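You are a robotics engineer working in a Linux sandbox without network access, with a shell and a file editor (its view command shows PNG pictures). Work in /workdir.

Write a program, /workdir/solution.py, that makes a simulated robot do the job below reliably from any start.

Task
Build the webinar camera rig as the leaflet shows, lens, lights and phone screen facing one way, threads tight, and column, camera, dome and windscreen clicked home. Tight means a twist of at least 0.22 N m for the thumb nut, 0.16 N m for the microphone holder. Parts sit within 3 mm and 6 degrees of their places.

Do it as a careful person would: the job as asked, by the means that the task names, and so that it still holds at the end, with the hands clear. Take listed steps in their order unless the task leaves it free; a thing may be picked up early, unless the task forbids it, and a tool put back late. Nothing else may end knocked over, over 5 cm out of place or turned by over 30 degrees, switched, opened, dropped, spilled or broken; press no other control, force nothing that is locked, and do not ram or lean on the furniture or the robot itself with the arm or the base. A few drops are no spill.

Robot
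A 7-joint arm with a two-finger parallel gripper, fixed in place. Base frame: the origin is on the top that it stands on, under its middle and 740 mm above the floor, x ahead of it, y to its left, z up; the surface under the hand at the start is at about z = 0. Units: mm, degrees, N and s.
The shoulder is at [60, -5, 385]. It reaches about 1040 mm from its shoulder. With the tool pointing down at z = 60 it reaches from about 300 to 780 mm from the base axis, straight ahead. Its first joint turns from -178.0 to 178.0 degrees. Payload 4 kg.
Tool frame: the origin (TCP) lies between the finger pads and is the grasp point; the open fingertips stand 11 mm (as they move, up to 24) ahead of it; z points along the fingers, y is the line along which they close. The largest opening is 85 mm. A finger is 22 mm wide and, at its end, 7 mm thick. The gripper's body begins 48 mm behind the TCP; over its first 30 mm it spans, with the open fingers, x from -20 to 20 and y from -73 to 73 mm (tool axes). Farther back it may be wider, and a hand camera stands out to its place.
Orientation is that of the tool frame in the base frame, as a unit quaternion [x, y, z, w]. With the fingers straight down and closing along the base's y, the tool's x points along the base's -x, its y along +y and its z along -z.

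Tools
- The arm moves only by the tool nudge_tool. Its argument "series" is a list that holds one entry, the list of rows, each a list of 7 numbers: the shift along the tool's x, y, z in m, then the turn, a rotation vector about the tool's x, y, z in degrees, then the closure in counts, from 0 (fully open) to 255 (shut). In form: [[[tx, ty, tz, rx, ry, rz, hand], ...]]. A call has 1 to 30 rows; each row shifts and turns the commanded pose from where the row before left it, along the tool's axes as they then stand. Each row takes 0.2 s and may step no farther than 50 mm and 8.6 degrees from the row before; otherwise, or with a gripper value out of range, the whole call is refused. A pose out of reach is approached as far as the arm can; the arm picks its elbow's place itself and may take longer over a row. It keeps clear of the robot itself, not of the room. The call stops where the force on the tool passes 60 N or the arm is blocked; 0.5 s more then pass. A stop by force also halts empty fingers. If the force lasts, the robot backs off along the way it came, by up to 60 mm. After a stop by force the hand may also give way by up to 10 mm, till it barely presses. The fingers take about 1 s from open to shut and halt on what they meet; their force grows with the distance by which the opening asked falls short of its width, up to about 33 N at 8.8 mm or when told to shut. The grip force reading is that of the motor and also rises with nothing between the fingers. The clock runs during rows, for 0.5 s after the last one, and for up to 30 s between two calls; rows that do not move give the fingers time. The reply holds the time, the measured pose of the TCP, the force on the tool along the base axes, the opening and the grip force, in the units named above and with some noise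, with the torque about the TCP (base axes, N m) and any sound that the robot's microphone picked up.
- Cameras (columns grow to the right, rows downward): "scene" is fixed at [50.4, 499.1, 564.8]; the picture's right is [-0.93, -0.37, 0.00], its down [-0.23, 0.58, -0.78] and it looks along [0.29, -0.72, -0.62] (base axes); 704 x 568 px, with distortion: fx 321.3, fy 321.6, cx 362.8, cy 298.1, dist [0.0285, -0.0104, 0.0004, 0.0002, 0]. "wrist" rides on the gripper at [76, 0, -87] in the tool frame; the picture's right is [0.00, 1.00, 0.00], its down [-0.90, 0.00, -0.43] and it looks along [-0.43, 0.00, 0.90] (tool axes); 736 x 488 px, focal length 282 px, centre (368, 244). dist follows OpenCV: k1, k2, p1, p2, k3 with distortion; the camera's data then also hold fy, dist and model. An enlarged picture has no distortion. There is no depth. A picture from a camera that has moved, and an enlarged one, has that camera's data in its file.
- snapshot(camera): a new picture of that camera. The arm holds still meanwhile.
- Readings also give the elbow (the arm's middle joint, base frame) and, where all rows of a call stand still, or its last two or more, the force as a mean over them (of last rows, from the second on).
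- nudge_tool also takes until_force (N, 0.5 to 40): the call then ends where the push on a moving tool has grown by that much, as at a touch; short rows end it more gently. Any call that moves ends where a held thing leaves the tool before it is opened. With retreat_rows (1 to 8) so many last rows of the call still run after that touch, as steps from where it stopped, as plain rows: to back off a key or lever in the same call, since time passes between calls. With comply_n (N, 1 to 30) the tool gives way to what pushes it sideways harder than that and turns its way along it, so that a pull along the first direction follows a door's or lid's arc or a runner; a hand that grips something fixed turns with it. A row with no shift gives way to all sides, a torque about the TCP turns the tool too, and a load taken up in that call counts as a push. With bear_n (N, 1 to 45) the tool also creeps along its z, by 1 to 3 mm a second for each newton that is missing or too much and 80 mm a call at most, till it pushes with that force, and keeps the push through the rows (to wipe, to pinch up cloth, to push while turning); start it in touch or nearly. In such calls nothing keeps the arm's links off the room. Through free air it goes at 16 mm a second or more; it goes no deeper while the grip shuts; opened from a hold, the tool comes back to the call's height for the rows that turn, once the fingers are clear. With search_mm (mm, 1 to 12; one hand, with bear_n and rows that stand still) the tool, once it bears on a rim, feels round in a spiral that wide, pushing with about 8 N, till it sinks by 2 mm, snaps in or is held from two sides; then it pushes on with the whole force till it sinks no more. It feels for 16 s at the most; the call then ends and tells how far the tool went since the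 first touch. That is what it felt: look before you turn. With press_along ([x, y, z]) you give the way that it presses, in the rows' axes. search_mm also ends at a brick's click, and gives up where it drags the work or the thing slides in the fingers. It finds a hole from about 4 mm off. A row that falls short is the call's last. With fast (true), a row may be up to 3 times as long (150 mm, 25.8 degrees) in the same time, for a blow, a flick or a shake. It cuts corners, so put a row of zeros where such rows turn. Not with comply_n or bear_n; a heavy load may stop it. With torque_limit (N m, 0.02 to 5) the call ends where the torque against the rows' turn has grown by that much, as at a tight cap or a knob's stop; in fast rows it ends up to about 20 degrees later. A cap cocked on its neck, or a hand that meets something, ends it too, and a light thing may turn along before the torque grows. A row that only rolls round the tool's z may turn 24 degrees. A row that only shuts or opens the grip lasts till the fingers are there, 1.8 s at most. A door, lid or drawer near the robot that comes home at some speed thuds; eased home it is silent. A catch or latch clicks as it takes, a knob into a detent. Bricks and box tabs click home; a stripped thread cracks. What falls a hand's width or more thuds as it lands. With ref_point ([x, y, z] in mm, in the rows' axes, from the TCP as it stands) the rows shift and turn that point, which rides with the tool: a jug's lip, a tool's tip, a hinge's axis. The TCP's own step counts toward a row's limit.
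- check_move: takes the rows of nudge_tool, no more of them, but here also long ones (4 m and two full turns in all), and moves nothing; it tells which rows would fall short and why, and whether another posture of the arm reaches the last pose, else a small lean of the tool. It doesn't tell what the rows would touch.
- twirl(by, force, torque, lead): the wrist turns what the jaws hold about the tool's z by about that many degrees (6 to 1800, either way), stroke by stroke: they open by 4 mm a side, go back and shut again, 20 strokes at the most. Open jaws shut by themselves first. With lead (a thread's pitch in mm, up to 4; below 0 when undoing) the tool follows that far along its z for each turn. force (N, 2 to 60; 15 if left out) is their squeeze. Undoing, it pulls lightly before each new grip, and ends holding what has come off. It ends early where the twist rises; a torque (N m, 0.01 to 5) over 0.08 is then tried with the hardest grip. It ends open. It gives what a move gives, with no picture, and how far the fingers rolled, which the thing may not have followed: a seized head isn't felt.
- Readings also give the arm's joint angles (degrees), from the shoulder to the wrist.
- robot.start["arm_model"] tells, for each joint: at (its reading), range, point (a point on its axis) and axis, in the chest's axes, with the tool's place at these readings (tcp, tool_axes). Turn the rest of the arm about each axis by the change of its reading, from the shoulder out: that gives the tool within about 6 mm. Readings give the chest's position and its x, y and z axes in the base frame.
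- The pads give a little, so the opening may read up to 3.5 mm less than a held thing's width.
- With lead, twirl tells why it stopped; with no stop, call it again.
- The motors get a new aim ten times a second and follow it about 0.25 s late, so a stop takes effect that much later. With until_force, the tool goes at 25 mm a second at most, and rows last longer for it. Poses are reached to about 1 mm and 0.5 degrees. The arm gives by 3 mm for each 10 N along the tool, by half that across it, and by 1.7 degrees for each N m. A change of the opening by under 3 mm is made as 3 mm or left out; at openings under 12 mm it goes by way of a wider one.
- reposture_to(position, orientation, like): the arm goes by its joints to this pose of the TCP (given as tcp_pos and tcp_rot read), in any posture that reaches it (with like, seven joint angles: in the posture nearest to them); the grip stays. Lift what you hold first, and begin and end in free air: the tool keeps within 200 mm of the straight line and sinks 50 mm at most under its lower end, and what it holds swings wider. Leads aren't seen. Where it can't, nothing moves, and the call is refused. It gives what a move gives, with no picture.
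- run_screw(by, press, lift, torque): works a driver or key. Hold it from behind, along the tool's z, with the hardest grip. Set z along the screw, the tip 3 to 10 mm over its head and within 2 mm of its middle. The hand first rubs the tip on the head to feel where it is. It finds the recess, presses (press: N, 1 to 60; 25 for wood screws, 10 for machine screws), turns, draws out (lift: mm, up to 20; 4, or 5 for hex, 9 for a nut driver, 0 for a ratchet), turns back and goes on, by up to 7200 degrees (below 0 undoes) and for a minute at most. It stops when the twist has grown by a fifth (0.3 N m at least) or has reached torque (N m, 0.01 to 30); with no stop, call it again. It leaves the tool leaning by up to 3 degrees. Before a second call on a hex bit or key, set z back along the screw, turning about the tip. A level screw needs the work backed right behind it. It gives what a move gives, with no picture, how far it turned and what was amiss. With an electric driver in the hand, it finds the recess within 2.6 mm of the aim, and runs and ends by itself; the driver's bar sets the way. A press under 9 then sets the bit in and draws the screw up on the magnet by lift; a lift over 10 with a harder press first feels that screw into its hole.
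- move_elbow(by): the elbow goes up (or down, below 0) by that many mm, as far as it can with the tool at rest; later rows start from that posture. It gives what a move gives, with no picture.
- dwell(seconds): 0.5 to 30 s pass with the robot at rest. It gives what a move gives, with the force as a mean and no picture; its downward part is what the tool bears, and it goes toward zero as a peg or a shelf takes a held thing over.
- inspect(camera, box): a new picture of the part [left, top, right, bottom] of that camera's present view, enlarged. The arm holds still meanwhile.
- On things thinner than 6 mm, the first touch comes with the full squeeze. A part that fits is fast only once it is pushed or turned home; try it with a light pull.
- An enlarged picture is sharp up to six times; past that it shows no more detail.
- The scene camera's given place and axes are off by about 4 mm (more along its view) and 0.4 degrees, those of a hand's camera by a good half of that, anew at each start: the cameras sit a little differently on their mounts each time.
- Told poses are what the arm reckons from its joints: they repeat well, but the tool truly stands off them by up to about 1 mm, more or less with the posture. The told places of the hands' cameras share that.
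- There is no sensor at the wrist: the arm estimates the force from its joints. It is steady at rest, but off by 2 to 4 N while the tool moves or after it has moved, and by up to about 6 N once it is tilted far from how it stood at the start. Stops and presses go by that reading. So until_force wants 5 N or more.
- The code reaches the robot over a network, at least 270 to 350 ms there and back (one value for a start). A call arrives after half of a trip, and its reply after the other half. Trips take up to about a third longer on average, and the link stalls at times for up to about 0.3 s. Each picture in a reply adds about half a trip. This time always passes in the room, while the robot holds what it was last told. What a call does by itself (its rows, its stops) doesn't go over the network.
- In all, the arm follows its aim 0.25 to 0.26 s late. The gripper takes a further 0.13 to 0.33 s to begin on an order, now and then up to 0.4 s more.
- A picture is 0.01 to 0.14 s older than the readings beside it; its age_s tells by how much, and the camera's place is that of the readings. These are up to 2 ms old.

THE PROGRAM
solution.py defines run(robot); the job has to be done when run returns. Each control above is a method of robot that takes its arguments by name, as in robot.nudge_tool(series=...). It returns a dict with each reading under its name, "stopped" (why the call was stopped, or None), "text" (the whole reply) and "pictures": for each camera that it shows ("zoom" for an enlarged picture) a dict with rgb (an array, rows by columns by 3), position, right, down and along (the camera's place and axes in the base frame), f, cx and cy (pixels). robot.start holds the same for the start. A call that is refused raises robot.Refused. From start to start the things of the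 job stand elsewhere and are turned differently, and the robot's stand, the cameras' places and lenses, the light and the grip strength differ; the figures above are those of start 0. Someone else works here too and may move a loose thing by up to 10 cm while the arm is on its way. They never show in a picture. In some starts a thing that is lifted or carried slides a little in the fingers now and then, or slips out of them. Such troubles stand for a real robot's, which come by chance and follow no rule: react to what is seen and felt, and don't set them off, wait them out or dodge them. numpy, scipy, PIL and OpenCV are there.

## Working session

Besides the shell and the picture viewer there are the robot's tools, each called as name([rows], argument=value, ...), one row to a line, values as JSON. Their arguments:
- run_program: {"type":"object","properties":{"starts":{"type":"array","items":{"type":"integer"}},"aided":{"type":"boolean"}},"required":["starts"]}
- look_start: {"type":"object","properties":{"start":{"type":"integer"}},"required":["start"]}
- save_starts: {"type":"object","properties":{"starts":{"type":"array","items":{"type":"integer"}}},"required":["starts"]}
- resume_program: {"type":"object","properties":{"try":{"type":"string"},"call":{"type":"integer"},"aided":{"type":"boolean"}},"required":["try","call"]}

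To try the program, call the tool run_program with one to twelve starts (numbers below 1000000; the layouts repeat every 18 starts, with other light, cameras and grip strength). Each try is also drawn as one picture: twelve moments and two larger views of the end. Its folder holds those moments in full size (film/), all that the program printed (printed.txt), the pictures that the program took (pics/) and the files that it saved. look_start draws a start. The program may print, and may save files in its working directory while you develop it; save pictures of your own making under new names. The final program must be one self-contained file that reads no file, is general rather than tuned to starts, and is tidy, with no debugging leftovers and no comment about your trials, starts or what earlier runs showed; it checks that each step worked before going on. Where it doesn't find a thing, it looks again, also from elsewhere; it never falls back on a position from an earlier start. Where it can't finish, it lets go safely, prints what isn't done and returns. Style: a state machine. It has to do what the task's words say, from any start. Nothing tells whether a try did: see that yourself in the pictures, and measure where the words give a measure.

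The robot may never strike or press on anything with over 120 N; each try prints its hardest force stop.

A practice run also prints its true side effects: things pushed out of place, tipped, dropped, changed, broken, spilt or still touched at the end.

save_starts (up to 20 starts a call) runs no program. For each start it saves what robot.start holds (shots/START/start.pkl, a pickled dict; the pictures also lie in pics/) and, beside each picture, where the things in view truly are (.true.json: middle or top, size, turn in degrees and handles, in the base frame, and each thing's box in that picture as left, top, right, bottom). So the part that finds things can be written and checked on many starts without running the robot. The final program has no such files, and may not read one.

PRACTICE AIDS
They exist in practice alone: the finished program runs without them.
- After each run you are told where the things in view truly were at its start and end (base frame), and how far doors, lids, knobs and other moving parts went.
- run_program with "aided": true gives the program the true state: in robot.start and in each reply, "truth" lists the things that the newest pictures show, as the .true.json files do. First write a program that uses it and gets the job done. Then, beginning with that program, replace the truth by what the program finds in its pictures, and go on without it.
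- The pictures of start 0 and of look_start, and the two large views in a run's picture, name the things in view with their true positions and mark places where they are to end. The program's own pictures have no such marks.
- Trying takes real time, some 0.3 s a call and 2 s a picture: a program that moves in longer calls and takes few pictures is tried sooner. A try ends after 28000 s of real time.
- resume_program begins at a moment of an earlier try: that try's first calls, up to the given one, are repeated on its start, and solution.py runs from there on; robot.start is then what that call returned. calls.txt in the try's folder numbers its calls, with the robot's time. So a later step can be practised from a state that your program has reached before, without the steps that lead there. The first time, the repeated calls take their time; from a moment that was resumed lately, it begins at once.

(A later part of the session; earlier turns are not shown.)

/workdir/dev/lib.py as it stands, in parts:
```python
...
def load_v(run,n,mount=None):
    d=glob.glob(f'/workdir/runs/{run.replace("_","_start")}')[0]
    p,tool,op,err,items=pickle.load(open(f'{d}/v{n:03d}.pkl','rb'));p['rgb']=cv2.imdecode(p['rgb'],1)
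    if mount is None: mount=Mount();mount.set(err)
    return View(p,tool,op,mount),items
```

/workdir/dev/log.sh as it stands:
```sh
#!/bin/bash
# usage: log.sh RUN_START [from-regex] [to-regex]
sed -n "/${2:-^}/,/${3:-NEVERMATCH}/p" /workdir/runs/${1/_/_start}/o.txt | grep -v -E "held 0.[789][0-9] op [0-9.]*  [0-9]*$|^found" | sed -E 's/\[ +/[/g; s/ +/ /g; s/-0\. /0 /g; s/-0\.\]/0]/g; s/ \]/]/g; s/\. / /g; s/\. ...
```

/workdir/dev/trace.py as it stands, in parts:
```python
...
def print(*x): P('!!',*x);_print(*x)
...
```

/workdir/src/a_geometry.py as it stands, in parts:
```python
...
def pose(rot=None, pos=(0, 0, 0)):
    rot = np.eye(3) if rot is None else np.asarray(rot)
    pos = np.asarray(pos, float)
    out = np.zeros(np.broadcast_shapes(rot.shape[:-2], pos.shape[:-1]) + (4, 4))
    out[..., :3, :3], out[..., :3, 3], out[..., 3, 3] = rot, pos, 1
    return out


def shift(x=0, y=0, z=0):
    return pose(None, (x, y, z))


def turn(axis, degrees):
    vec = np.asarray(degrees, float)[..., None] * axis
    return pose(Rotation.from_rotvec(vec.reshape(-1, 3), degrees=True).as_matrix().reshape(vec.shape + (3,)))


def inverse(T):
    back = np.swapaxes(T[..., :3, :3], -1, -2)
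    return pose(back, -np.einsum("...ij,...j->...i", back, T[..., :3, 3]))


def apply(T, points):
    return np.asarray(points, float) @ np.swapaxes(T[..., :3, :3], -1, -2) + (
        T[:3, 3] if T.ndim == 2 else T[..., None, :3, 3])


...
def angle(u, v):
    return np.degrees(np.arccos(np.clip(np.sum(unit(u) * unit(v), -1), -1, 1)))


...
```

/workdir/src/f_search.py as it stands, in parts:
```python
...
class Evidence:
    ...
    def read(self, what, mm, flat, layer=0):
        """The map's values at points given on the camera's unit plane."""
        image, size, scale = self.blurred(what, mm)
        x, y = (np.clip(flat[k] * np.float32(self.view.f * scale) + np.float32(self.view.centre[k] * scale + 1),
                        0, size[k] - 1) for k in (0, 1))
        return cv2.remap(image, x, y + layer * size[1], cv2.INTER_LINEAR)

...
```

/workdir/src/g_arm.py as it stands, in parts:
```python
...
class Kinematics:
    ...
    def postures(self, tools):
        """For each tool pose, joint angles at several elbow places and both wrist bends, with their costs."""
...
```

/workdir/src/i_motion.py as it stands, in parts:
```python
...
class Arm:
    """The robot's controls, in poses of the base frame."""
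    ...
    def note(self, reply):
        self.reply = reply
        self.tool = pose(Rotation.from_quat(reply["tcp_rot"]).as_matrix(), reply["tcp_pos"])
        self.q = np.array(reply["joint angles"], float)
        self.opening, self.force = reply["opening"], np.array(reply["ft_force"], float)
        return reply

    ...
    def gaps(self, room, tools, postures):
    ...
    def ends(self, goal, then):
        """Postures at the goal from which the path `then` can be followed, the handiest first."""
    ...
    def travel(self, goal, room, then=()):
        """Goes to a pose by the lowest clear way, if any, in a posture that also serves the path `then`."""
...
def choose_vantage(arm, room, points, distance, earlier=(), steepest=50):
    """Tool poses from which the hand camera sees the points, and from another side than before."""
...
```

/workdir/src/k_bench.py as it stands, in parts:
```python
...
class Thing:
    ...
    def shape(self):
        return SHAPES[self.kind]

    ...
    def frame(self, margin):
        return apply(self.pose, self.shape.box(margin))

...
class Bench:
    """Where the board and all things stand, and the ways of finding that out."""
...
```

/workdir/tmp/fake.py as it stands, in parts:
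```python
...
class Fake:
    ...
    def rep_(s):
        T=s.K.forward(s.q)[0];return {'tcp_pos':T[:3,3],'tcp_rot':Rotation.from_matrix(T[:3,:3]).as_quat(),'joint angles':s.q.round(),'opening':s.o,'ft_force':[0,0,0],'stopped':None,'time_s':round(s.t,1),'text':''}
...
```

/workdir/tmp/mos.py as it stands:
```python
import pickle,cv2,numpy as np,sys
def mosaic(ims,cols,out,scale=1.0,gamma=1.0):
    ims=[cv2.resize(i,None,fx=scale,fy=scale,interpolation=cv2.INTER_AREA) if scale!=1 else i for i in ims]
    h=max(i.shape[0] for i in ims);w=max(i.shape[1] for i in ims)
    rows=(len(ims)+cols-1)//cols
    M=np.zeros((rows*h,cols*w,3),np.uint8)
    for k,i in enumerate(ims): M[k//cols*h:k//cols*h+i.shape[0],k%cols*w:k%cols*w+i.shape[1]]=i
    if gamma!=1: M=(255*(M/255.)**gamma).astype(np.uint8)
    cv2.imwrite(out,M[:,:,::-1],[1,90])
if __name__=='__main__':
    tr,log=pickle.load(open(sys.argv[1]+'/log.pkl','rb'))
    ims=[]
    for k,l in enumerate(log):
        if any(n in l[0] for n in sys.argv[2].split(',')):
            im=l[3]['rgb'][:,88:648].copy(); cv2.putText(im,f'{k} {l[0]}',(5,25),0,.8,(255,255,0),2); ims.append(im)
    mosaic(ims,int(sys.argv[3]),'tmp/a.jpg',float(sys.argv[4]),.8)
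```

```bash
cd /workdir; dev/log.sh 015_3 | head -70; echo ------; dev/log.sh 015_9 | head -60; ls runs/015_start3 | head -80 | tr '\n' ' '
```

```text
== microphone holder call 29 base [0 0 0][0 0 0] t 33.80 cpu 44 real 124
 examine holder 1.31 [-334 -176 26] tilt 24 [-0.4 -0.8 1.6][-0.1 -0.5 0.4] [1 2]
 plan final 1.41 tilt 14>30 w 33.4 slack 7.0 at [3.6 0 32.4] cpu 46
 confirm True 0.83 [-0.1 -0.1 -0.1][-0.2 -0.2 -0.1] 3
 held 0.76 op 34.00 [-4.3 0.5 -2.7][-0.7 -17.2 -0.5] 4
 aligned: seat moved [-0.1 0 0] off [-0.3 0 14.6][-0.1 0.3 -0.1]
 #49 [7] t=101 h=13.8 F=[-2.6 0.5 1.4] row 3: TOUCH 
 #50 [9] t=104 h=13.6 F=[-3.1 1.1 7.7] 
 #51 [9 3.5] t=120 h=13.5 F=[0.0 3.0 7.3] went: [0.8 -1.2 -0.2]
 inserted [-0.5 -1.5 14.2][0.3 -0.1 -0.2] 
 held 0.80 op 34.00 [0.6 -0.1 0.5][0.1 0.1 0.1] 6
 aligned: seat moved [0.2 0 0] off [-0.5 0.8 14.3][-0.1 0.1 -0.5]
 #63 [7] t=131 h=12.7 F=[-1.3 1.0 2.0] row 3: TOUCH 
 #64 [9] t=133 h=12.5 F=[-2.0 0.9 8.2] 
 #65 [9 3.5] t=150 h=12.1 F=[-1.7 1.7 6.7] went: [-1.4 0.3 -0.6]
 inserted [-2.7 0.7 14.5][-0.2 0 -0.6] 
 held 0.76 op 34.00 [2.3 0 -1.3][0.1 1.3 -0.1] 8
 aligned: seat moved [0.1 0 0] off [-0.2 0.1 14.4][-0.2 0 0.4]
 #77 [7] t=161 h=14.2 F=[0.0 1.3 4.0] row 3: TOUCH 
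 #78 [9] t=163 h=14.4 F=[0.3 2.0 7.5] 
 #79 [9 3.5] t=180 h=14.4 F=[2.4 0.6 10.0] went: [-0.4 -1.2 0.0]
 inserted [-1.6 -1.7 14.2][0.1 0.1 0] 
 aligned: seat moved [0.1 0 0] off [0 -0.3 14.1][-0.2 0.1 0]
 #89 [7] t=188 h=14.0 F=[-1.0 2.1 0.5] row 3: TOUCH 
 #90 [9] t=190 h=13.7 F=[-2.0 1.3 8.9] 
 #91 [9 3.5] t=207 h=13.5 F=[-1.3 0.4 7.7] went: [-1.0 1.4 -0.2]
!! microphone holder: the part doesn't go in
 #97 [5] t=220 h=2.0 F=[-2.1 0.5 3.9] row 14: TOUCH 
 examine holder 1.21 [-336 -179 26] tilt 19 [2.3 4.2 -3.2][4.7 17.9 44.9] [13 14]
 plan final 1.52 tilt 15>30 w 33.4 slack 7.0 at [-5.1 0 35.2] cpu 51
 confirm True 0.85 [0 -0.1 0.1][-0.2 0.2 0.1] 15
 held 0.77 op 34.00 [-0.2 0 0.1][0.1 -1.6 0] 16
 held 0.34 op 34.00 [2.1 0 -8.6][0.1 -14.2 -0.1] 17
 held 0.88 op 34.00 [1 0 8.5][-0.1 -16.9 -0.1] 18
 held 0.87 op 34.00 [0.2 0 -0.1][0 3.2 0.1] 19
 aligned: seat moved [-0.2 0 0] off [0.2 0.9 13.5][0.3 -0.2 0.3]
 #129 [7] t=262 h=5.2 F=[1.4 0.9 1.2] row 6: TOUCH 
 inserted [-0.2 0.5 5.2][0.2 -0.1 0.1] 
 seat True 0.77 [-0.2 0 4.3][0.2 0 -3.4] [20 21]
 #142 twirl t=342 z=65.4 F=[-2.2 -0.5 1.2] fingers rolled: 840.0 | strokes: 6
 #143 twirl t=382 z=65.3 F=[-0.3 -0.3 1.2] the twist at the wrist rose to the torque asked for fingers rolled: 219.0 | strokes: 4
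 seat True 0.89 [0 0 1.4][0 -0.2 -2.4] [22 23]
== column call 150 base [0.2 0 0][0 0 0] t 387.70 cpu 53 real 625
 examine column 0.86 [-275 -134 22] tilt 84 [-2 0.3 0][-1.5 2.4 -0.1] [24 25]
 plan final 5.18 tilt 10>75 w 20.0 slack 7.0 at [21.9 0 75.5] cpu 54
 confirm True 0.85 [0.3 0.3 0.3][1.3 -2.1 0.3] 26
 held 0.62 op 19.90 27
 aligned: seat moved [0 0 0] off [-0.1 -0.2 31.2][-0.3 0.2 -0.4]
 #175 [7] t=430 h=0.8 F=[1.0 0.0 0.4] row 14: TOUCH 
 #176 [32] t=434 h=-12.5 F=[-1.9 -2.2 25.2] heard: snap
 inserted [-0.5 0.7 -12.2][0.4 0.7 0.3] {'snap'}
 seat None 0.85 [-0.5 0.7 -12.2][0.4 0.7 0.3] [30 31 32]
!! column: no place to look from
 examine column 0.85 [-1 90 81] tilt 1 [0 0 0][0 0 0] []
!! column: no place to look from
 examine column 0.85 [-1 90 81] tilt 1 [0 0 0][0 0 0] []
!! column: no place to look from
 examine column 0.85 [-1 90 81] tilt 1 [0 0 0][0 0 0] []
!! column: no place to look from
 examine column 0.85 [-1 90 81] tilt 1 [0 0 0][0 0 0] []
!! column: no place to look from
 examine column 0.85 [-1 90 81] tilt 1 [0 0 0][0 0 0] []
!! column: no place to look from
 examine column 0.85 [-1 90 81] tilt 1 [0 0 0][0 0 0] []
!! column: no place to look from
 examine column 0.85 [-1 90 81] tilt 1 [0 0 0][0 0 0] []
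!! column: no place to look from
 examine column 0.85 [-1 90 81] tilt 1 [0 0 0][0 0 0] []
!! column: no place to look from
 examine column 0.85 [-1 90 81] tilt 1 [0 0 0][0 0 0] []
------
== microphone holder call 30 base [0 0 0][0 0 0] t 42.10 cpu 45 real 134
 examine holder 1.19 [-329 156 28] tilt 0 [-0.3 1.1 -0.3][0 -0.3 -29.7] [1 2]
 plan final 1.04 tilt 0>0 w 33.4 slack 7.0 at [0 0 30.5] cpu 48
 confirm True 1.16 [0.2 -0.5 -0.5][-0.3 0.2 1.6] 3
 aligned: seat moved [0 0 0] off [0 1 14][0 -0.1 -0.4]
 #55 [7] t=118 h=3.6 F=[1.3 -0.2 1.1] row 7: TOUCH 
 inserted [-0.7 0.3 3.6][0 -0.1 0.1] 
 seat True 0.86 [-0.6 0.1 3.8][-0.1 0 -3.8] [7 8]
 #70 twirl t=201 z=65.9 F=[1.5 0.2 0.4] fingers rolled: 890.0 | strokes: 6
 #71 twirl t=239 z=65.8 F=[1.0 0.2 -1.6] the twist at the wrist rose to the torque asked for fingers rolled: 181.0 | strokes: 4
 seat True 0.87 [-0.9 0 -0.2][-0.2 0.2 0.1] [9 10]
== column call 78 base [0 0 0][0 0 0] t 244.80 cpu 50 real 356
 examine column 1.04 [-294 35 23] tilt 86 [0 0.2 -0.2][-172.4 50.2 11.3] [11 12]
 plan final 4.05 tilt 26>60 w 20.0 slack 7.0 at [13 0 87.5] cpu 51
 confirm True 0.96 [-0.3 0.2 -0.4][-0.3 0.2 0] 13
 held 0.85 op 20.00 [-0.2 0.2 -1.7][0.4 -0.6 -0.2] 14
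 aligned: seat moved [-0.6 0.8 -0.4] off [0.4 -0.7 31.2][0.1 -0.2 0.1]
 #100 [7] t=283 h=1.8 F=[-0.3 0.3 0.7] row 14: TOUCH 
 #101 [32] t=286 h=0.1 F=[-4.8 -2.7 29.8] heard: snap
 inserted [0.2 -0.6 0.3][-0.8 0.1 -0.3] {'snap'}
 #104 [] t=292 z=121.6 F=[-0.3 0.0 -1.1] out of reach approached as far as the arm can: row 4 (row 4: joint 6 at its end (1 is at the shoulder); short by 4.0 mm and 0.0 d
 seat None 0.96 [0.2 -0.6 0.3][-0.8 0.1 -0.3] [17 18 19]
!! column: no place to look from
 examine column 0.96 [0 88 93] tilt 1 [0 0 0][0 0 0] []
!! column: no place to look from
 examine column 0.96 [0 88 93] tilt 1 [0 0 0][0 0 0] []
!! column: no place to look from
 examine column 0.96 [0 88 93] tilt 1 [0 0 0][0 0 0] []
!! column: no place to look from
 examine column 0.96 [0 88 93] tilt 1 [0 0 0][0 0 0] []
!! column: no place to look from
 examine column 0.96 [0 88 93] tilt 1 [0 0 0][0 0 0] []
!! column: no place to look from
 examine column 0.96 [0 88 93] tilt 1 [0 0 0][0 0 0] []
!! column: no place to look from
 examine column 0.96 [0 88 93] tilt 1 [0 0 0][0 0 0] []
!! column: no place to look from
 examine column 0.96 [0 88 93] tilt 1 [0 0 0][0 0 0] []
!! column: no place to look from
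 examine column 0.96 [0 88 93] tilt 1 [0 0 0][0 0 0] []
!! column: no place to look from
 examine column 0.96 [0 88 93] tilt 1 [0 0 0][0 0 0] []
!! column: no place to look from
!! Not done: column crossbar washer thumb nut camera dome left light right light left diffuser right diffuser cradle microphone phone windscreen
calls.txt film film.png o.txt pics printed.txt solution.py state150.pkl state29.pkl survey.pkl v001.pkl v001_exam_holder.jpg v002.pkl v002_exam_holder.jpg v003.pkl v003_conf_holder.jpg v004.pkl v004_held_holder.jpg v005.pkl v005_held_holder.jpg v006.pkl v006_held_holder.jpg v007.pkl v007_held_holder.jpg v008.pkl v008_held_holder.jpg v009.pkl v009_held_holder.jpg v010.pkl v010_held_holder.jpg v011.pkl v011_held_holder.jpg v012.pkl v012_held_holder.jpg v013.pkl v013_exam_holder.jpg v014.pkl v014_exam_holder.jpg v015.pkl v015_conf_holder.jpg v016.pkl v016_held_holder.jpg v017.pkl v017_held_holder.jpg v018.pkl v018_held_holder.jpg v019.pkl v019_held_holder.jpg v020.pkl v020_seat_holder.jpg v021.pkl v021_seat_holder.jpg v022.pkl v022_seat_holder.jpg v023.pkl v023_seat_holder.jpg v024.pkl v024_exam_column.jpg v025.pkl v025_exam_column.jpg v026.pkl v026_conf_column.jpg v027.pkl v027_held_column.jpg v028.pkl v028_held_column.jpg v029.pkl v029_held_column.jpg v030.pkl v030_seat_column.jpg v031.pkl v031_seat_column.jpg v032.pkl v032_seat_column.jpg 
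```

```bash
cd /workdir; tail -5 runs/015_start3/calls.txt | cut -c1-600; ls runs/015_start3/pics | tail -3; cat runs/015_start3/pics/$(ls runs/015_start3/pics | grep json | tail -1) | head -c 1200; echo; cat tmp/fake.py; cat dev/lib.py; cat dev/show.py; cat tmp/p1.py; cat dev/ed.py
```

```text
177 434.5 s nudge_tool
178 436.7 s nudge_tool
179 438.3 s nudge_tool
180 438.6 s inspect
181 439.0 s inspect
205_zoom.png
206_zoom.json
206_zoom.png
{"position": [429.2, 252.6, 182.3], "right": [0.0022, 1.0, 0.0017], "down": [0.647, -0.0002, -0.7625], "along": [-0.7625, 0.0028, -0.647], "f": 875.9, "cx": 357.1, "cy": 177.2, "age_s": 0.042}
# dry run of motion planning with a kinematic stand-in
exec(open('/workdir/dev/lib.py').read())
class Fake:
    class Refused(Exception):pass
    def __init__(s,n):
        s.start=pickle.load(open(f'/workdir/shots/{n}/start.pkl','rb'));s.start['truth']=json.load(open(f'/workdir/shots/{n}/pics/000_scene.true.json'))['things']
        s.K=Kinematics(s.start);s.q=np.array(s.start['joint angles']);s.t=0;s.o=85;s.rep=0
    def rep_(s):
        T=s.K.forward(s.q)[0];return {'tcp_pos':T[:3,3],'tcp_rot':Rotation.from_matrix(T[:3,:3]).as_quat(),'joint angles':s.q.round(),'opening':s.o,'ft_force':[0,0,0],'stopped':None,'time_s':round(s.t,1),'text':''}
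    def nudge_tool(s,series,**k):
        T=s.K.forward(s.q)[0];P=[]
        for r in series[0]:
            assert np.linalg.norm(r[:3])<=.05 and np.linalg.norm(r[3:6])<=8.6
            T=T@pose(Rotation.from_rotvec(r[3:6],degrees=True).as_matrix(),np.array(r[:3])*1000);P.append(T)
        s.q=s.K.follow(s.q,P)[-1];s.t+=.2*len(P)+.8;s.o=85*(1-r[6]/255);return s.rep_()
    def reposture_to(s,position,orientation,like):
        s.t+=np.abs(s.q-like).max()/20+.8;s.q=np.array(like);s.rep+=1;return s.rep_()
    def inspect(s,camera,box):
        p=dict(s.start['pictures']['wrist']);z=736/(box[2]-box[0]);e=s.K.forward(s.q)[0]@EYE;p.update(f=282*z,cx=(368-box[0])*z,cy=(244-box[1])*z,position=e[:3,3],right=e[:3,0],down=e[:3,1],along=e[:3,2]);s.t+=.5
        return {'pictures':{'zoom':p}}
    def snapshot(s,camera):
        s.t+=.5;return {'pictures':{camera:s.start['pictures'][camera]}}
import glob,sys,pickle,json,time
sys.path.insert(0,'/workdir/tmp')
from mos import mosaic
for _f in sorted(glob.glob('/workdir/src/[a-y]_*.py')): exec(compile(open(_f).read(),_f,'exec'))
np.set_printoptions(precision=2,suppress=True,linewidth=170)
def overlay(view,items,crop=None,gamma=.7,size=None):
    im=(255*(view.rgb/255.)**gamma).astype(np.uint8).copy(); k=1;o=np.zeros(2)
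    if crop is not None:
        sh,T=items[0]; uv=view.project(apply(T,sh.edge))[0]; c=(uv.max(0)+uv.min(0))/2; r=max(10,min(400,(uv.max(0)-uv.min(0)).max()/2*crop))
        k=size/(2*r);o=c-r; im=cv2.warpAffine(im,np.array([[k,0,-o[0]*k],[0,k,-o[1]*k]]),(size,size),flags=cv2.INTER_CUBIC)
    for sh,T in items:
        idx=edges_in_view(sh,T,view,most=3000)
        for u in (view.project(apply(T,sh.edge[idx]))[0]-o)*k: cv2.circle(im,(int(u[0]*16),int(u[1]*16)),14,(0,255,0),-1,cv2.LINE_AA,4)
    return im
def dims_fit(items,mount,iters=(3,2,1.5,1.2,1,.8,.7,.6,.6),cal=True,free=True):
    """items: list of [name,T,views,prior]; fits poses, mount and the faces of the shapes"""
    def params(sh):
        out=[]
        for k,p in enumerate(sh.pieces):
            out+= [(k,a,s) for a in range(3) for s in (0,1)] if isinstance(p,Box) else [(k,a,i) for i in range(len(p.radii)) for a in 'rz']
        return out
    def basis(sh,pts):
        P=params(sh);D=np.zeros((len(pts),len(P),3))
        for j,(k,a,s) in enumerate(P):
            p=sh.pieces[k]
            if isinstance(p,Box):
                on=np.all((pts>p.low-1e-6)&(pts<p.high+1e-6),1)&(((np.abs(pts-p.low)<1e-6)|(np.abs(pts-p.high)<1e-6)).sum(1)>=2)
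                D[on&(np.abs(pts[:,a]-(p.low,p.high)[s][a])<1e-6),j,a]=1
            else:
                q=apply(inverse(p.place),pts);r=np.hypot(q[:,0],q[:,1]);on=np.abs(r-np.interp(q[:,2],p.heights,p.radii))<1e-4
                on&=(q[:,2]>p.heights[0]-1e-6)&(q[:,2]<p.heights[-1]+1e-6)
                w=np.interp(q[:,2],p.heights,np.eye(len(p.radii))[s])*on
                d=unit(q*[1,1,0]) if a=='r' else np.tile(Z,(len(q),1))
                D[:,j]=w[:,None]*(d@p.place[:3,:3].T)
        return D
    import copy
    names=sorted({i[0] for i in items});sh={n:copy.copy(SHAPES[n]) for n in names};D={n:basis(SHAPES[n],SHAPES[n].edge) for n in names}
    off={};N=6+6*len(items)
    for n in names: off[n]=N;N+=D[n].shape[1]
    x=np.zeros(N);T0=[i[1].copy() for i in items]
    for it,reach in enumerate(np.repeat(iters,2)):
        A=np.zeros((N,N));b=np.zeros(N);Pm=leeway(2.5,.3)*(1 if cal else 1e6);A[:6,:6]=Pm;b[:6]=-Pm@mount.error*cal
        for n in names:
            s=slice(off[n],off[n]+D[n].shape[1]);w=(1/1.5**2 if free and it>3 else 1e3);A[s,s]+=np.eye(D[n].shape[1])*w;b[s]-=x[s]*w
            sh[n].edge=SHAPES[n].edge+np.einsum('pjk,j->pk',D[n],x[s])
        for k,(n,T,views,prior) in enumerate(items):
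            c=apply(T,sh[n].middle);s=slice(6+6*k,12+6*k)
            drift=np.r_[c-apply(T0[k],sh[n].middle),Rotation.from_matrix(T[:3,:3]@T0[k][:3,:3].T).as_rotvec()];A[s,s]+=prior;b[s]-=prior@drift
            for v in views:
                idx=edges_in_view(SHAPES[n],T,v,most=900)
                if len(idx)<6: continue
                J,g,w=edge_equations(sh[n],T,v,idx,reach,c);F=np.zeros((len(idx),N));F[:,s]=J
                pts=apply(T,sh[n].edge[idx]);R=v.camera[:3,:3];F[:,:3]=-J[:,:3]@R;F[:,3:6]=-np.cross(pts-v.eye,J[:,:3])@R
                F[:,off[n]:off[n]+D[n].shape[1]]=np.einsum('pjk,pk->pj',D[n][idx],J[:,:3]@T[:3,:3])
                A+=F.T*w@F;b+=F.T@(w*g)
        d=np.linalg.solve(A,b);x+=d;mount.set(mount.error+d[:6])
        for k,i in enumerate(items): i[1]=nudged(i[1],apply(i[1],sh[i[0]].middle),d[6+6*k:12+6*k])
    dg=np.diag(A)
    if free:
      for n in names:
        P=params(SHAPES[n]);line=n+': '
        for k,p in enumerate(SHAPES[n].pieces):
            t=[]
            for j,(kk,a,s) in enumerate(P):
                if kk!=k: continue
                v=(p.low,p.high)[s][a] if isinstance(p,Box) else (p.radii if a=='r' else p.heights)[s]
                t.append(f'{v+x[off[n]+j]:.1f}' if dg[off[n]+j]>8 else f'({v:g})')
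            line+=('B[' if isinstance(p,Box) else 'L[')+' '.join(t)+'] '
        print(line)
    print('mount',mount.error[:3],np.degrees(mount.error[3:]))
    return sh
def load_ov(n):
    st,L=pickle.load(open(f'/workdir/data/ov{n}.pkl','rb'));M=Mount();V=[View(p,T,85,M) for p,T in L]
    tr=json.load(open(f'/workdir/shots/{n}/pics/000_scene.true.json'))['things']
    cb=[t for t in tr if t['name']=='crossbar'][0]
    return st,V,M,shift(*cb['centre'][:2])@turn(Z,cb['yaw'])@shift(0,112),tr
def load_v(run,n,mount=None):
    d=glob.glob(f'/workdir/runs/{run.replace("_","_start")}')[0]
    p,tool,op,err,items=pickle.load(open(f'{d}/v{n:03d}.pkl','rb'));p['rgb']=cv2.imdecode(p['rgb'],1)
    if mount is None: mount=Mount();mount.set(err)
    return View(p,tool,op,mount),items
import sys,glob,cv2;sys.path.insert(0,'/workdir/tmp')
from mos import mosaic
# usage: show.py RUN n n n ... [-wWIDTH] [-cCOLS]
W=480;C=4;ims=[];run=None
for a in sys.argv[1:]:
    if a[:2]=='-w':W=int(a[2:]);continue
    if a[:2]=='-c':C=int(a[2:]);continue
    if '_' in a: run=glob.glob(f'/workdir/runs/{a.replace("_","_start")}')[0];continue
    for f in glob.glob(f'{run}/v{int(a):03d}_*.jpg'):
        im=cv2.imread(f)[:,:,::-1];s=min(W/im.shape[1],W*.75/im.shape[0]);im=cv2.resize(im,None,fx=s,fy=s,interpolation=cv2.INTER_AREA).copy();cv2.putText(im,f.split('/')[-1][1:-4],(3,14),0,.5,(255,255,0));ims.append(im)
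mosaic(ims,min(C,len(ims)),'/workdir/tmp/a.jpg')
exec(open('/workdir/tmp/fake.py').read())
only=sys.argv[2].split(',') if len(sys.argv)>2 else None
def d(m): return f"{m.cost:.0f}({angle((m.start@m.grasp)[:3,2],-Z):.0f}>{angle((m.end@m.grasp)[:3,2],-Z):.0f})"
for n in eval(sys.argv[1]):
    f=Fake(n);arm=Arm(f);b=Bench(arm);b.board,b.leaflet.pose,P=pickle.load(open(f'data/st{n}.pkl','rb'));b.base.pose=b.board@BASE_ON_BOARD
    for t,(k,T) in zip(b.parts,P): t.pose=T
    goals={'base':b.base.pose};line=f'{n}: ';t0=time.time()
    for s in STEPS: goals[s.name]=goals[s.on]@s.place
    for i,s in enumerate(STEPS):
        th=[t for t in b.parts if t.kind==s.kind and not t.built][0];G=goals[s.name]
        if th.pose is not None and (not only or s.kind in only):
            line+=s.kind[:4]+' ';pl=Planner(arm,b,[(SHAPES[x.kind],goals[x.name]) for x in STEPS[:i]])
            for hop in range(4):
                m=pl.onward(th,s,G) or pl.haul(th)
                if m and not m.final: line+=d(m)+'rH'[m.askew]+f'{angle(m.end[:3,2],Z):.0f}+';th.pose=m.end
                else: line+=d(m)+' ' if m else '**FAIL** ';break
        th.pose,th.built=G,True
    print(line,round(time.time()-t0),flush=True)
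def sub(p,a,b):
    p=p if p[0]=='/' else __import__('glob').glob(f'/workdir/src/{p}_*.py')[0]
    s=open(p).read(); assert a in s,(p,a); open(p,'w').write(s.replace(a,b))
def between(p,a,b,new):
    p=p if p[0]=='/' else __import__('glob').glob(f'/workdir/src/{p}_*.py')[0]
    s=open(p).read(); i=s.index(a); j=s.index(b,i) if b else len(s); open(p,'w').write(s[:i]+new+s[j:])
```

```bash
cd /workdir; cat > tmp/d1.py <<'EOF'
exec(open('/workdir/tmp/fake.py').read())
def load(run,n,st):
    f=Fake(n);arm=Arm(f);b=Bench(arm);things=[b.base,b.leaflet]+b.parts
    b.board,b.cast,e,L,rig,arm.closure=pickle.load(open(f'/workdir/runs/{run}/state{st}.pkl','rb'))
    for t,l in zip(things,L): t.pose,t.clicked,t.racked=l
    return f,arm,b
if __name__=='__main__':
  for run,n,st,v,kind in (('015_3',3,150,32,'column'),('015_14',14,353,75,'light')):
    f,arm,b=load(run.replace('_','_start'),n,st)
    V,items=load_v(run,v)
    th=[t for t in b.parts if t.kind==kind]
    if kind=='column': th[0].pose=items[0][1];th=th[0]
    else: th=[t for t in th if t.pose[2,3]<100][0]
    Q,c=arm.kin.postures(V.tool[None]);print(np.c_[Q[0],c[0]])
    f.q=Q[0][c[0].argmin()];f.o=V.opening;arm.note(f.rep_())
    room=b.room();print('gap now',arm.gaps(room,arm.tool[None],arm.q[None]))
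    cands=list(itertools.islice(choose_vantage(arm,room,th.frame(22),190+th.shape.radius,[V.eye] if kind=='column' else []),30));print(len(cands))
    for T in cands[:8]:
        q=f.q.copy();t0=time.time();r=arm.travel(T,room);print(r,T[:3,3],angle(T[:3,2],-Z),time.time()-t0,len(arm.ends(T,())));f.q=q;arm.note(f.rep_())
EOF
OMP_NUM_THREADS=1 timeout 300 python3 tmp/d1.py
```

```text
[[  22.72   91.28    0.     40.42  -25.64  119.73  160.56     inf]
 [  27.1    91.83   14.22   40.42  -36.35  122.78  166.49     inf]
 [  18.34   91.83  -14.22   40.42  -14.88  117.68  154.24     inf]
 [  31.21   93.43   28.37   40.42  -47.08  126.71  171.85     inf]
 [  14.22   93.43  -28.37   40.42   -4.09  116.71  147.69     inf]
 [  35.88   97.02   47.07   40.42  -61.65  133.11  177.82     inf]
 [   9.55   97.02  -47.07   40.42   10.32  117.14  138.88     inf]
 [  22.72   91.28    0.     40.42  154.36 -119.73  -19.44     inf]
 [  27.1    91.83   14.22   40.42  143.65 -122.78  -13.51     inf]
 [  18.34   91.83  -14.22   40.42  165.12 -117.68  -25.76     inf]
 [  31.21   93.43   28.37   40.42  132.92 -126.71   -8.15     inf]
 [  14.22   93.43  -28.37   40.42  175.91 -116.71  -32.31     inf]
 [  35.88   97.02   47.07   40.42  118.35 -133.11   -2.18     inf]
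 [   9.55   97.02  -47.07   40.42 -169.68 -117.14  -41.12     inf]]
gap now [3.56]
30
False [372.65 279.74 241.42] 18.068775133579447 0.11993193626403809 3
False [368.92 300.66 238.61] 19.321006699164595 0.1180429458618164 3
False [368.99 258.95 245.12] 16.278589799913863 0.1271679401397705 3
False [340.39 276.19 254.63] 7.13188860956365 0.1278531551361084 3
False [340.53 254.8  255.93] 5.436994362247053 0.13095664978027344 3
False [372.02 325.81 227.26] 28.25826353790523 0.10675525665283203 3
False [358.38 240.8  249.26] 14.012571781645025 0.09965777397155762 3
False [334.95 327.22 241.77] 20.183817478918908 0.08893227577209473 3
[[  39.85   23.86    0.     94.93    2.22   57.5  -100.15    0.  ]
 [  61.1    26.39   31.05   94.93  -13.86   58.78  -85.51    0.09]
 [  18.6    26.39  -31.05   94.93   18.08   59.72 -114.56    0.09]
 [  74.93   32.79   54.87   94.93  -28.66   63.33  -72.2     0.36]
 [   4.77   32.79  -54.87   94.93   32.34   65.06 -127.31    0.36]
 [  83.06   44.14   76.99   94.93  -45.11   73.37  -57.9     1.  ]
 [  -3.36   44.14  -76.99   94.93   48.02   75.85 -140.78    1.  ]
 [  39.85   23.86    0.     94.93 -177.78  -57.5    79.85     inf]
 [  61.1    26.39   31.05   94.93  166.14  -58.78   94.49    2.84]
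 [  18.6    26.39  -31.05   94.93 -161.92  -59.72   65.44    2.27]
 [  74.93   32.79   54.87   94.93  151.34  -63.33  107.8     1.87]
 [   4.77   32.79  -54.87   94.93 -147.66  -65.06   52.69    1.86]
 [  83.06   44.14   76.99   94.93  134.89  -73.37  122.1     2.5 ]
 [  -3.36   44.14  -76.99   94.93 -131.98  -75.85   39.22    2.5 ]]
gap now [20.]
0
```

```bash
cd /workdir; cat > tmp/d2.py <<'EOF'
exec(open('/workdir/dev/lib.py').read())
for n in range(18):
    tr=json.load(open(f'/workdir/shots/{n}/pics/000_scene.true.json'))['things']
    cb=[t for t in tr if t['name']=='crossbar'][0];B=shift(*cb['centre'][:2])@turn(Z,cb['yaw'])@shift(0,112)
    print(n,'robot',inverse(B)[:2,3].round(),[(t['name'][:5],*apply(inverse(B),t['centre']).round().astype(int).tolist()) for t in tr if 'light' in t['name'] or 'cradle' in t['name']])
EOF
timeout 100 python3 tmp/d2.py; head -3 runs/015_start14/o.txt | cut -c1-400; python3 dev/show.py 015_14 62 63 67 68 69 70 71 72 74 -c3 -w500
```

```text
0 robot [341. 345.] [('video', 161, -35, 28), ('video', 272, -54, 20), ('phone', 211, 85, 25)]
1 robot [290. 395.] [('video', 262, -182, 17), ('video', 239, 5, 20), ('phone', 210, 85, 25)]
2 robot [290. 345.] [('video', 210, -30, 46), ('video', 406, -106, 20), ('phone', 217, 53, 25)]
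3 robot [290. 345.] [('video', 184, -68, 20), ('video', 399, -141, 20), ('phone', 209, 37, 25)]
4 robot [-310.  395.] [('video', 210, -30, 46), ('video', 377, -79, 20), ('phone', 218, 44, 25)]
5 robot [340. 345.] [('video', 109, 124, 36), ('video', 259, 12, 20), ('phone', 271, -200, 12)]
6 robot [390. 345.] [('video', 171, -41, 29), ('video', 283, -49, 27), ('phone', 422, -17, 23)]
7 robot [-310.  395.] [('video', 415, -19, 19), ('video', 304, -55, 33), ('phone', 193, 67, 25)]
8 robot [-310.  395.] [('video', 209, -178, 18), ('video', 309, 35, 20), ('phone', 420, -25, 23)]
9 robot [390. 395.] [('video', 418, -26, 17), ('video', 257, 24, 20), ('phone', 210, 85, 25)]
10 robot [390. 395.] [('video', 228, -178, 18), ('video', 316, 38, 20), ('phone', 200, 42, 25)]
11 robot [340. 395.] [('video', 421, -66, 18), ('video', 352, 3, 20), ('phone', 200, 64, 25)]
12 robot [-310.  395.] [('video', 221, 7, 31), ('video', 308, 22, 20), ('phone', 216, 67, 25)]
13 robot [390. 395.] [('video', 421, -76, 19), ('video', 254, 24, 20), ('phone', 210, 85, 25)]
14 robot [340. 345.] [('video', 237, -46, 33), ('video', 367, 27, 20), ('phone', 210, 85, 25)]
15 robot [390. 395.] [('video', 217, -61, 33), ('video', 304, 28, 20), ('phone', 190, -202, 12)]
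16 robot [390. 345.] [('video', 225, 16, 42), ('video', 239, -64, 20), ('phone', 210, 85, 25)]
17 robot [340. 345.] [('video', 208, 38, 20), ('video', 410, -72, 20), ('phone', 210, 85, 25)]
found [('cros', 1.4), ('phon', 0.76), ('diff', 0.64), ('diff', 0.55), ('wash', 1.47), ('hold', 1.08), ('nut', 1.09), ('wind', 0.83), ('dome', 0.91), ('crad', 1.26), ('came', 0.71), ('ligh', 0.85), ('ligh', 0.57), ('colu', 0.51), ('micr', 0.76)]
== microphone holder call 29 base [0. 0. 0.][0. 0. 0.] t 40.50 cpu 44 real 131 MB 440
  examine holder 1.19 [-260.  156.   28.] tilt 1 [-0.1  0.1 -0.3][ 0.6 -0.   9.9] [1, 2]
```

View /workdir/tmp/a.jpg

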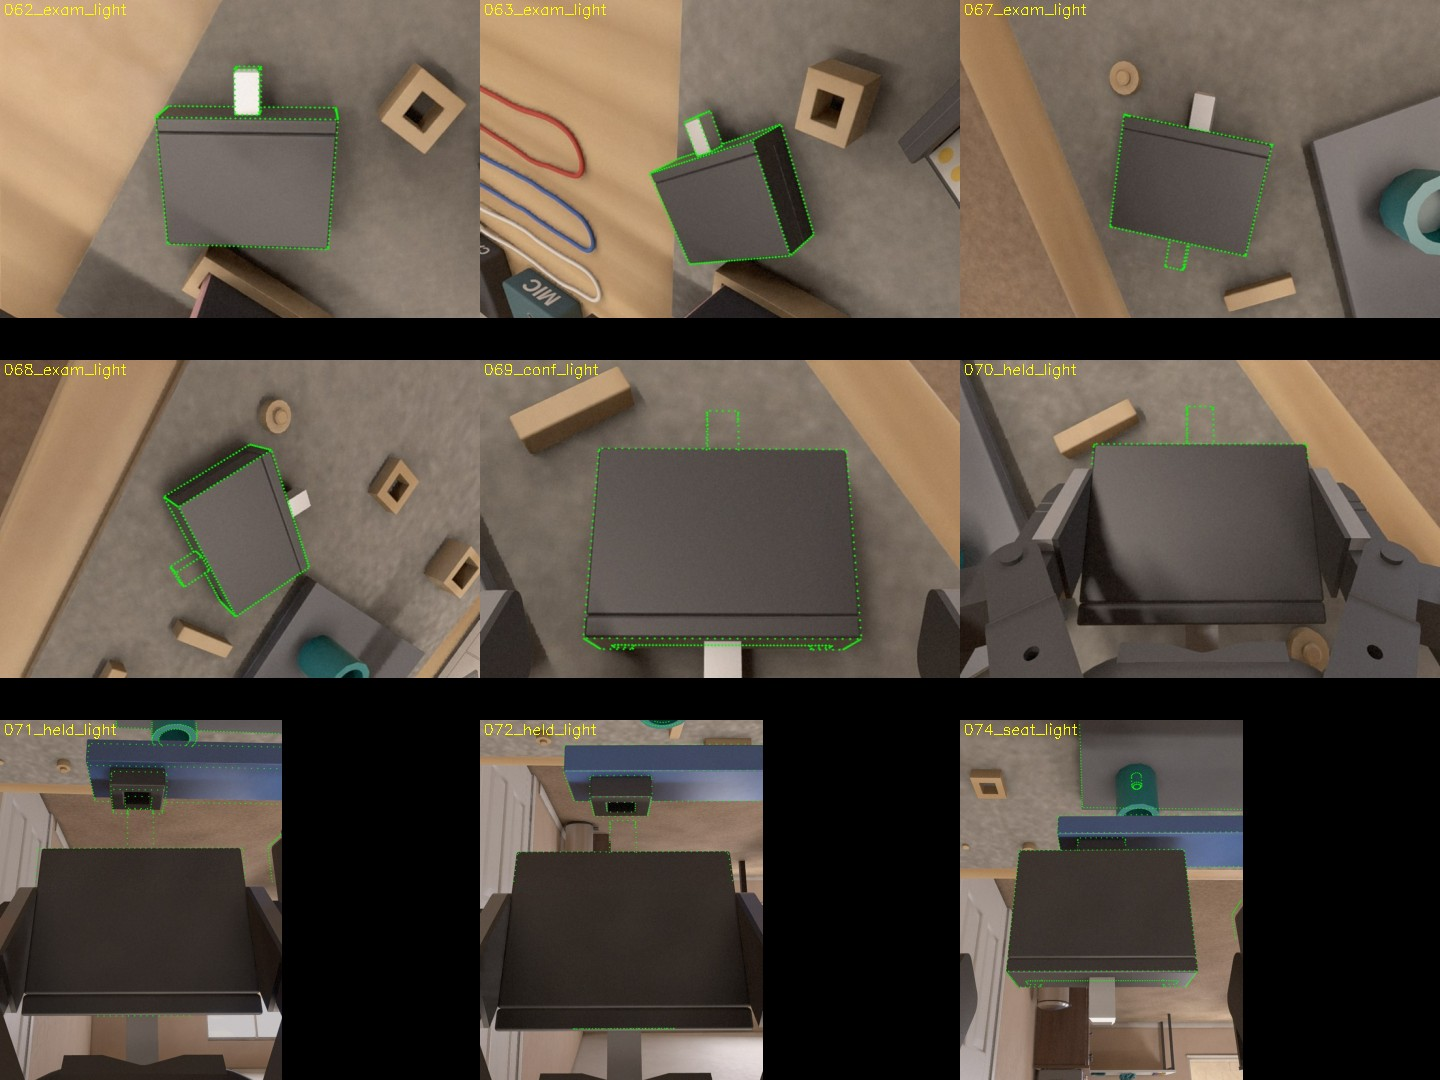

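```bash
cd /workdir; python3 dev/show.py 015_3 3 4 5 6 8 10 17 18 19 -c3 -w500
```

```text
(no output)
```

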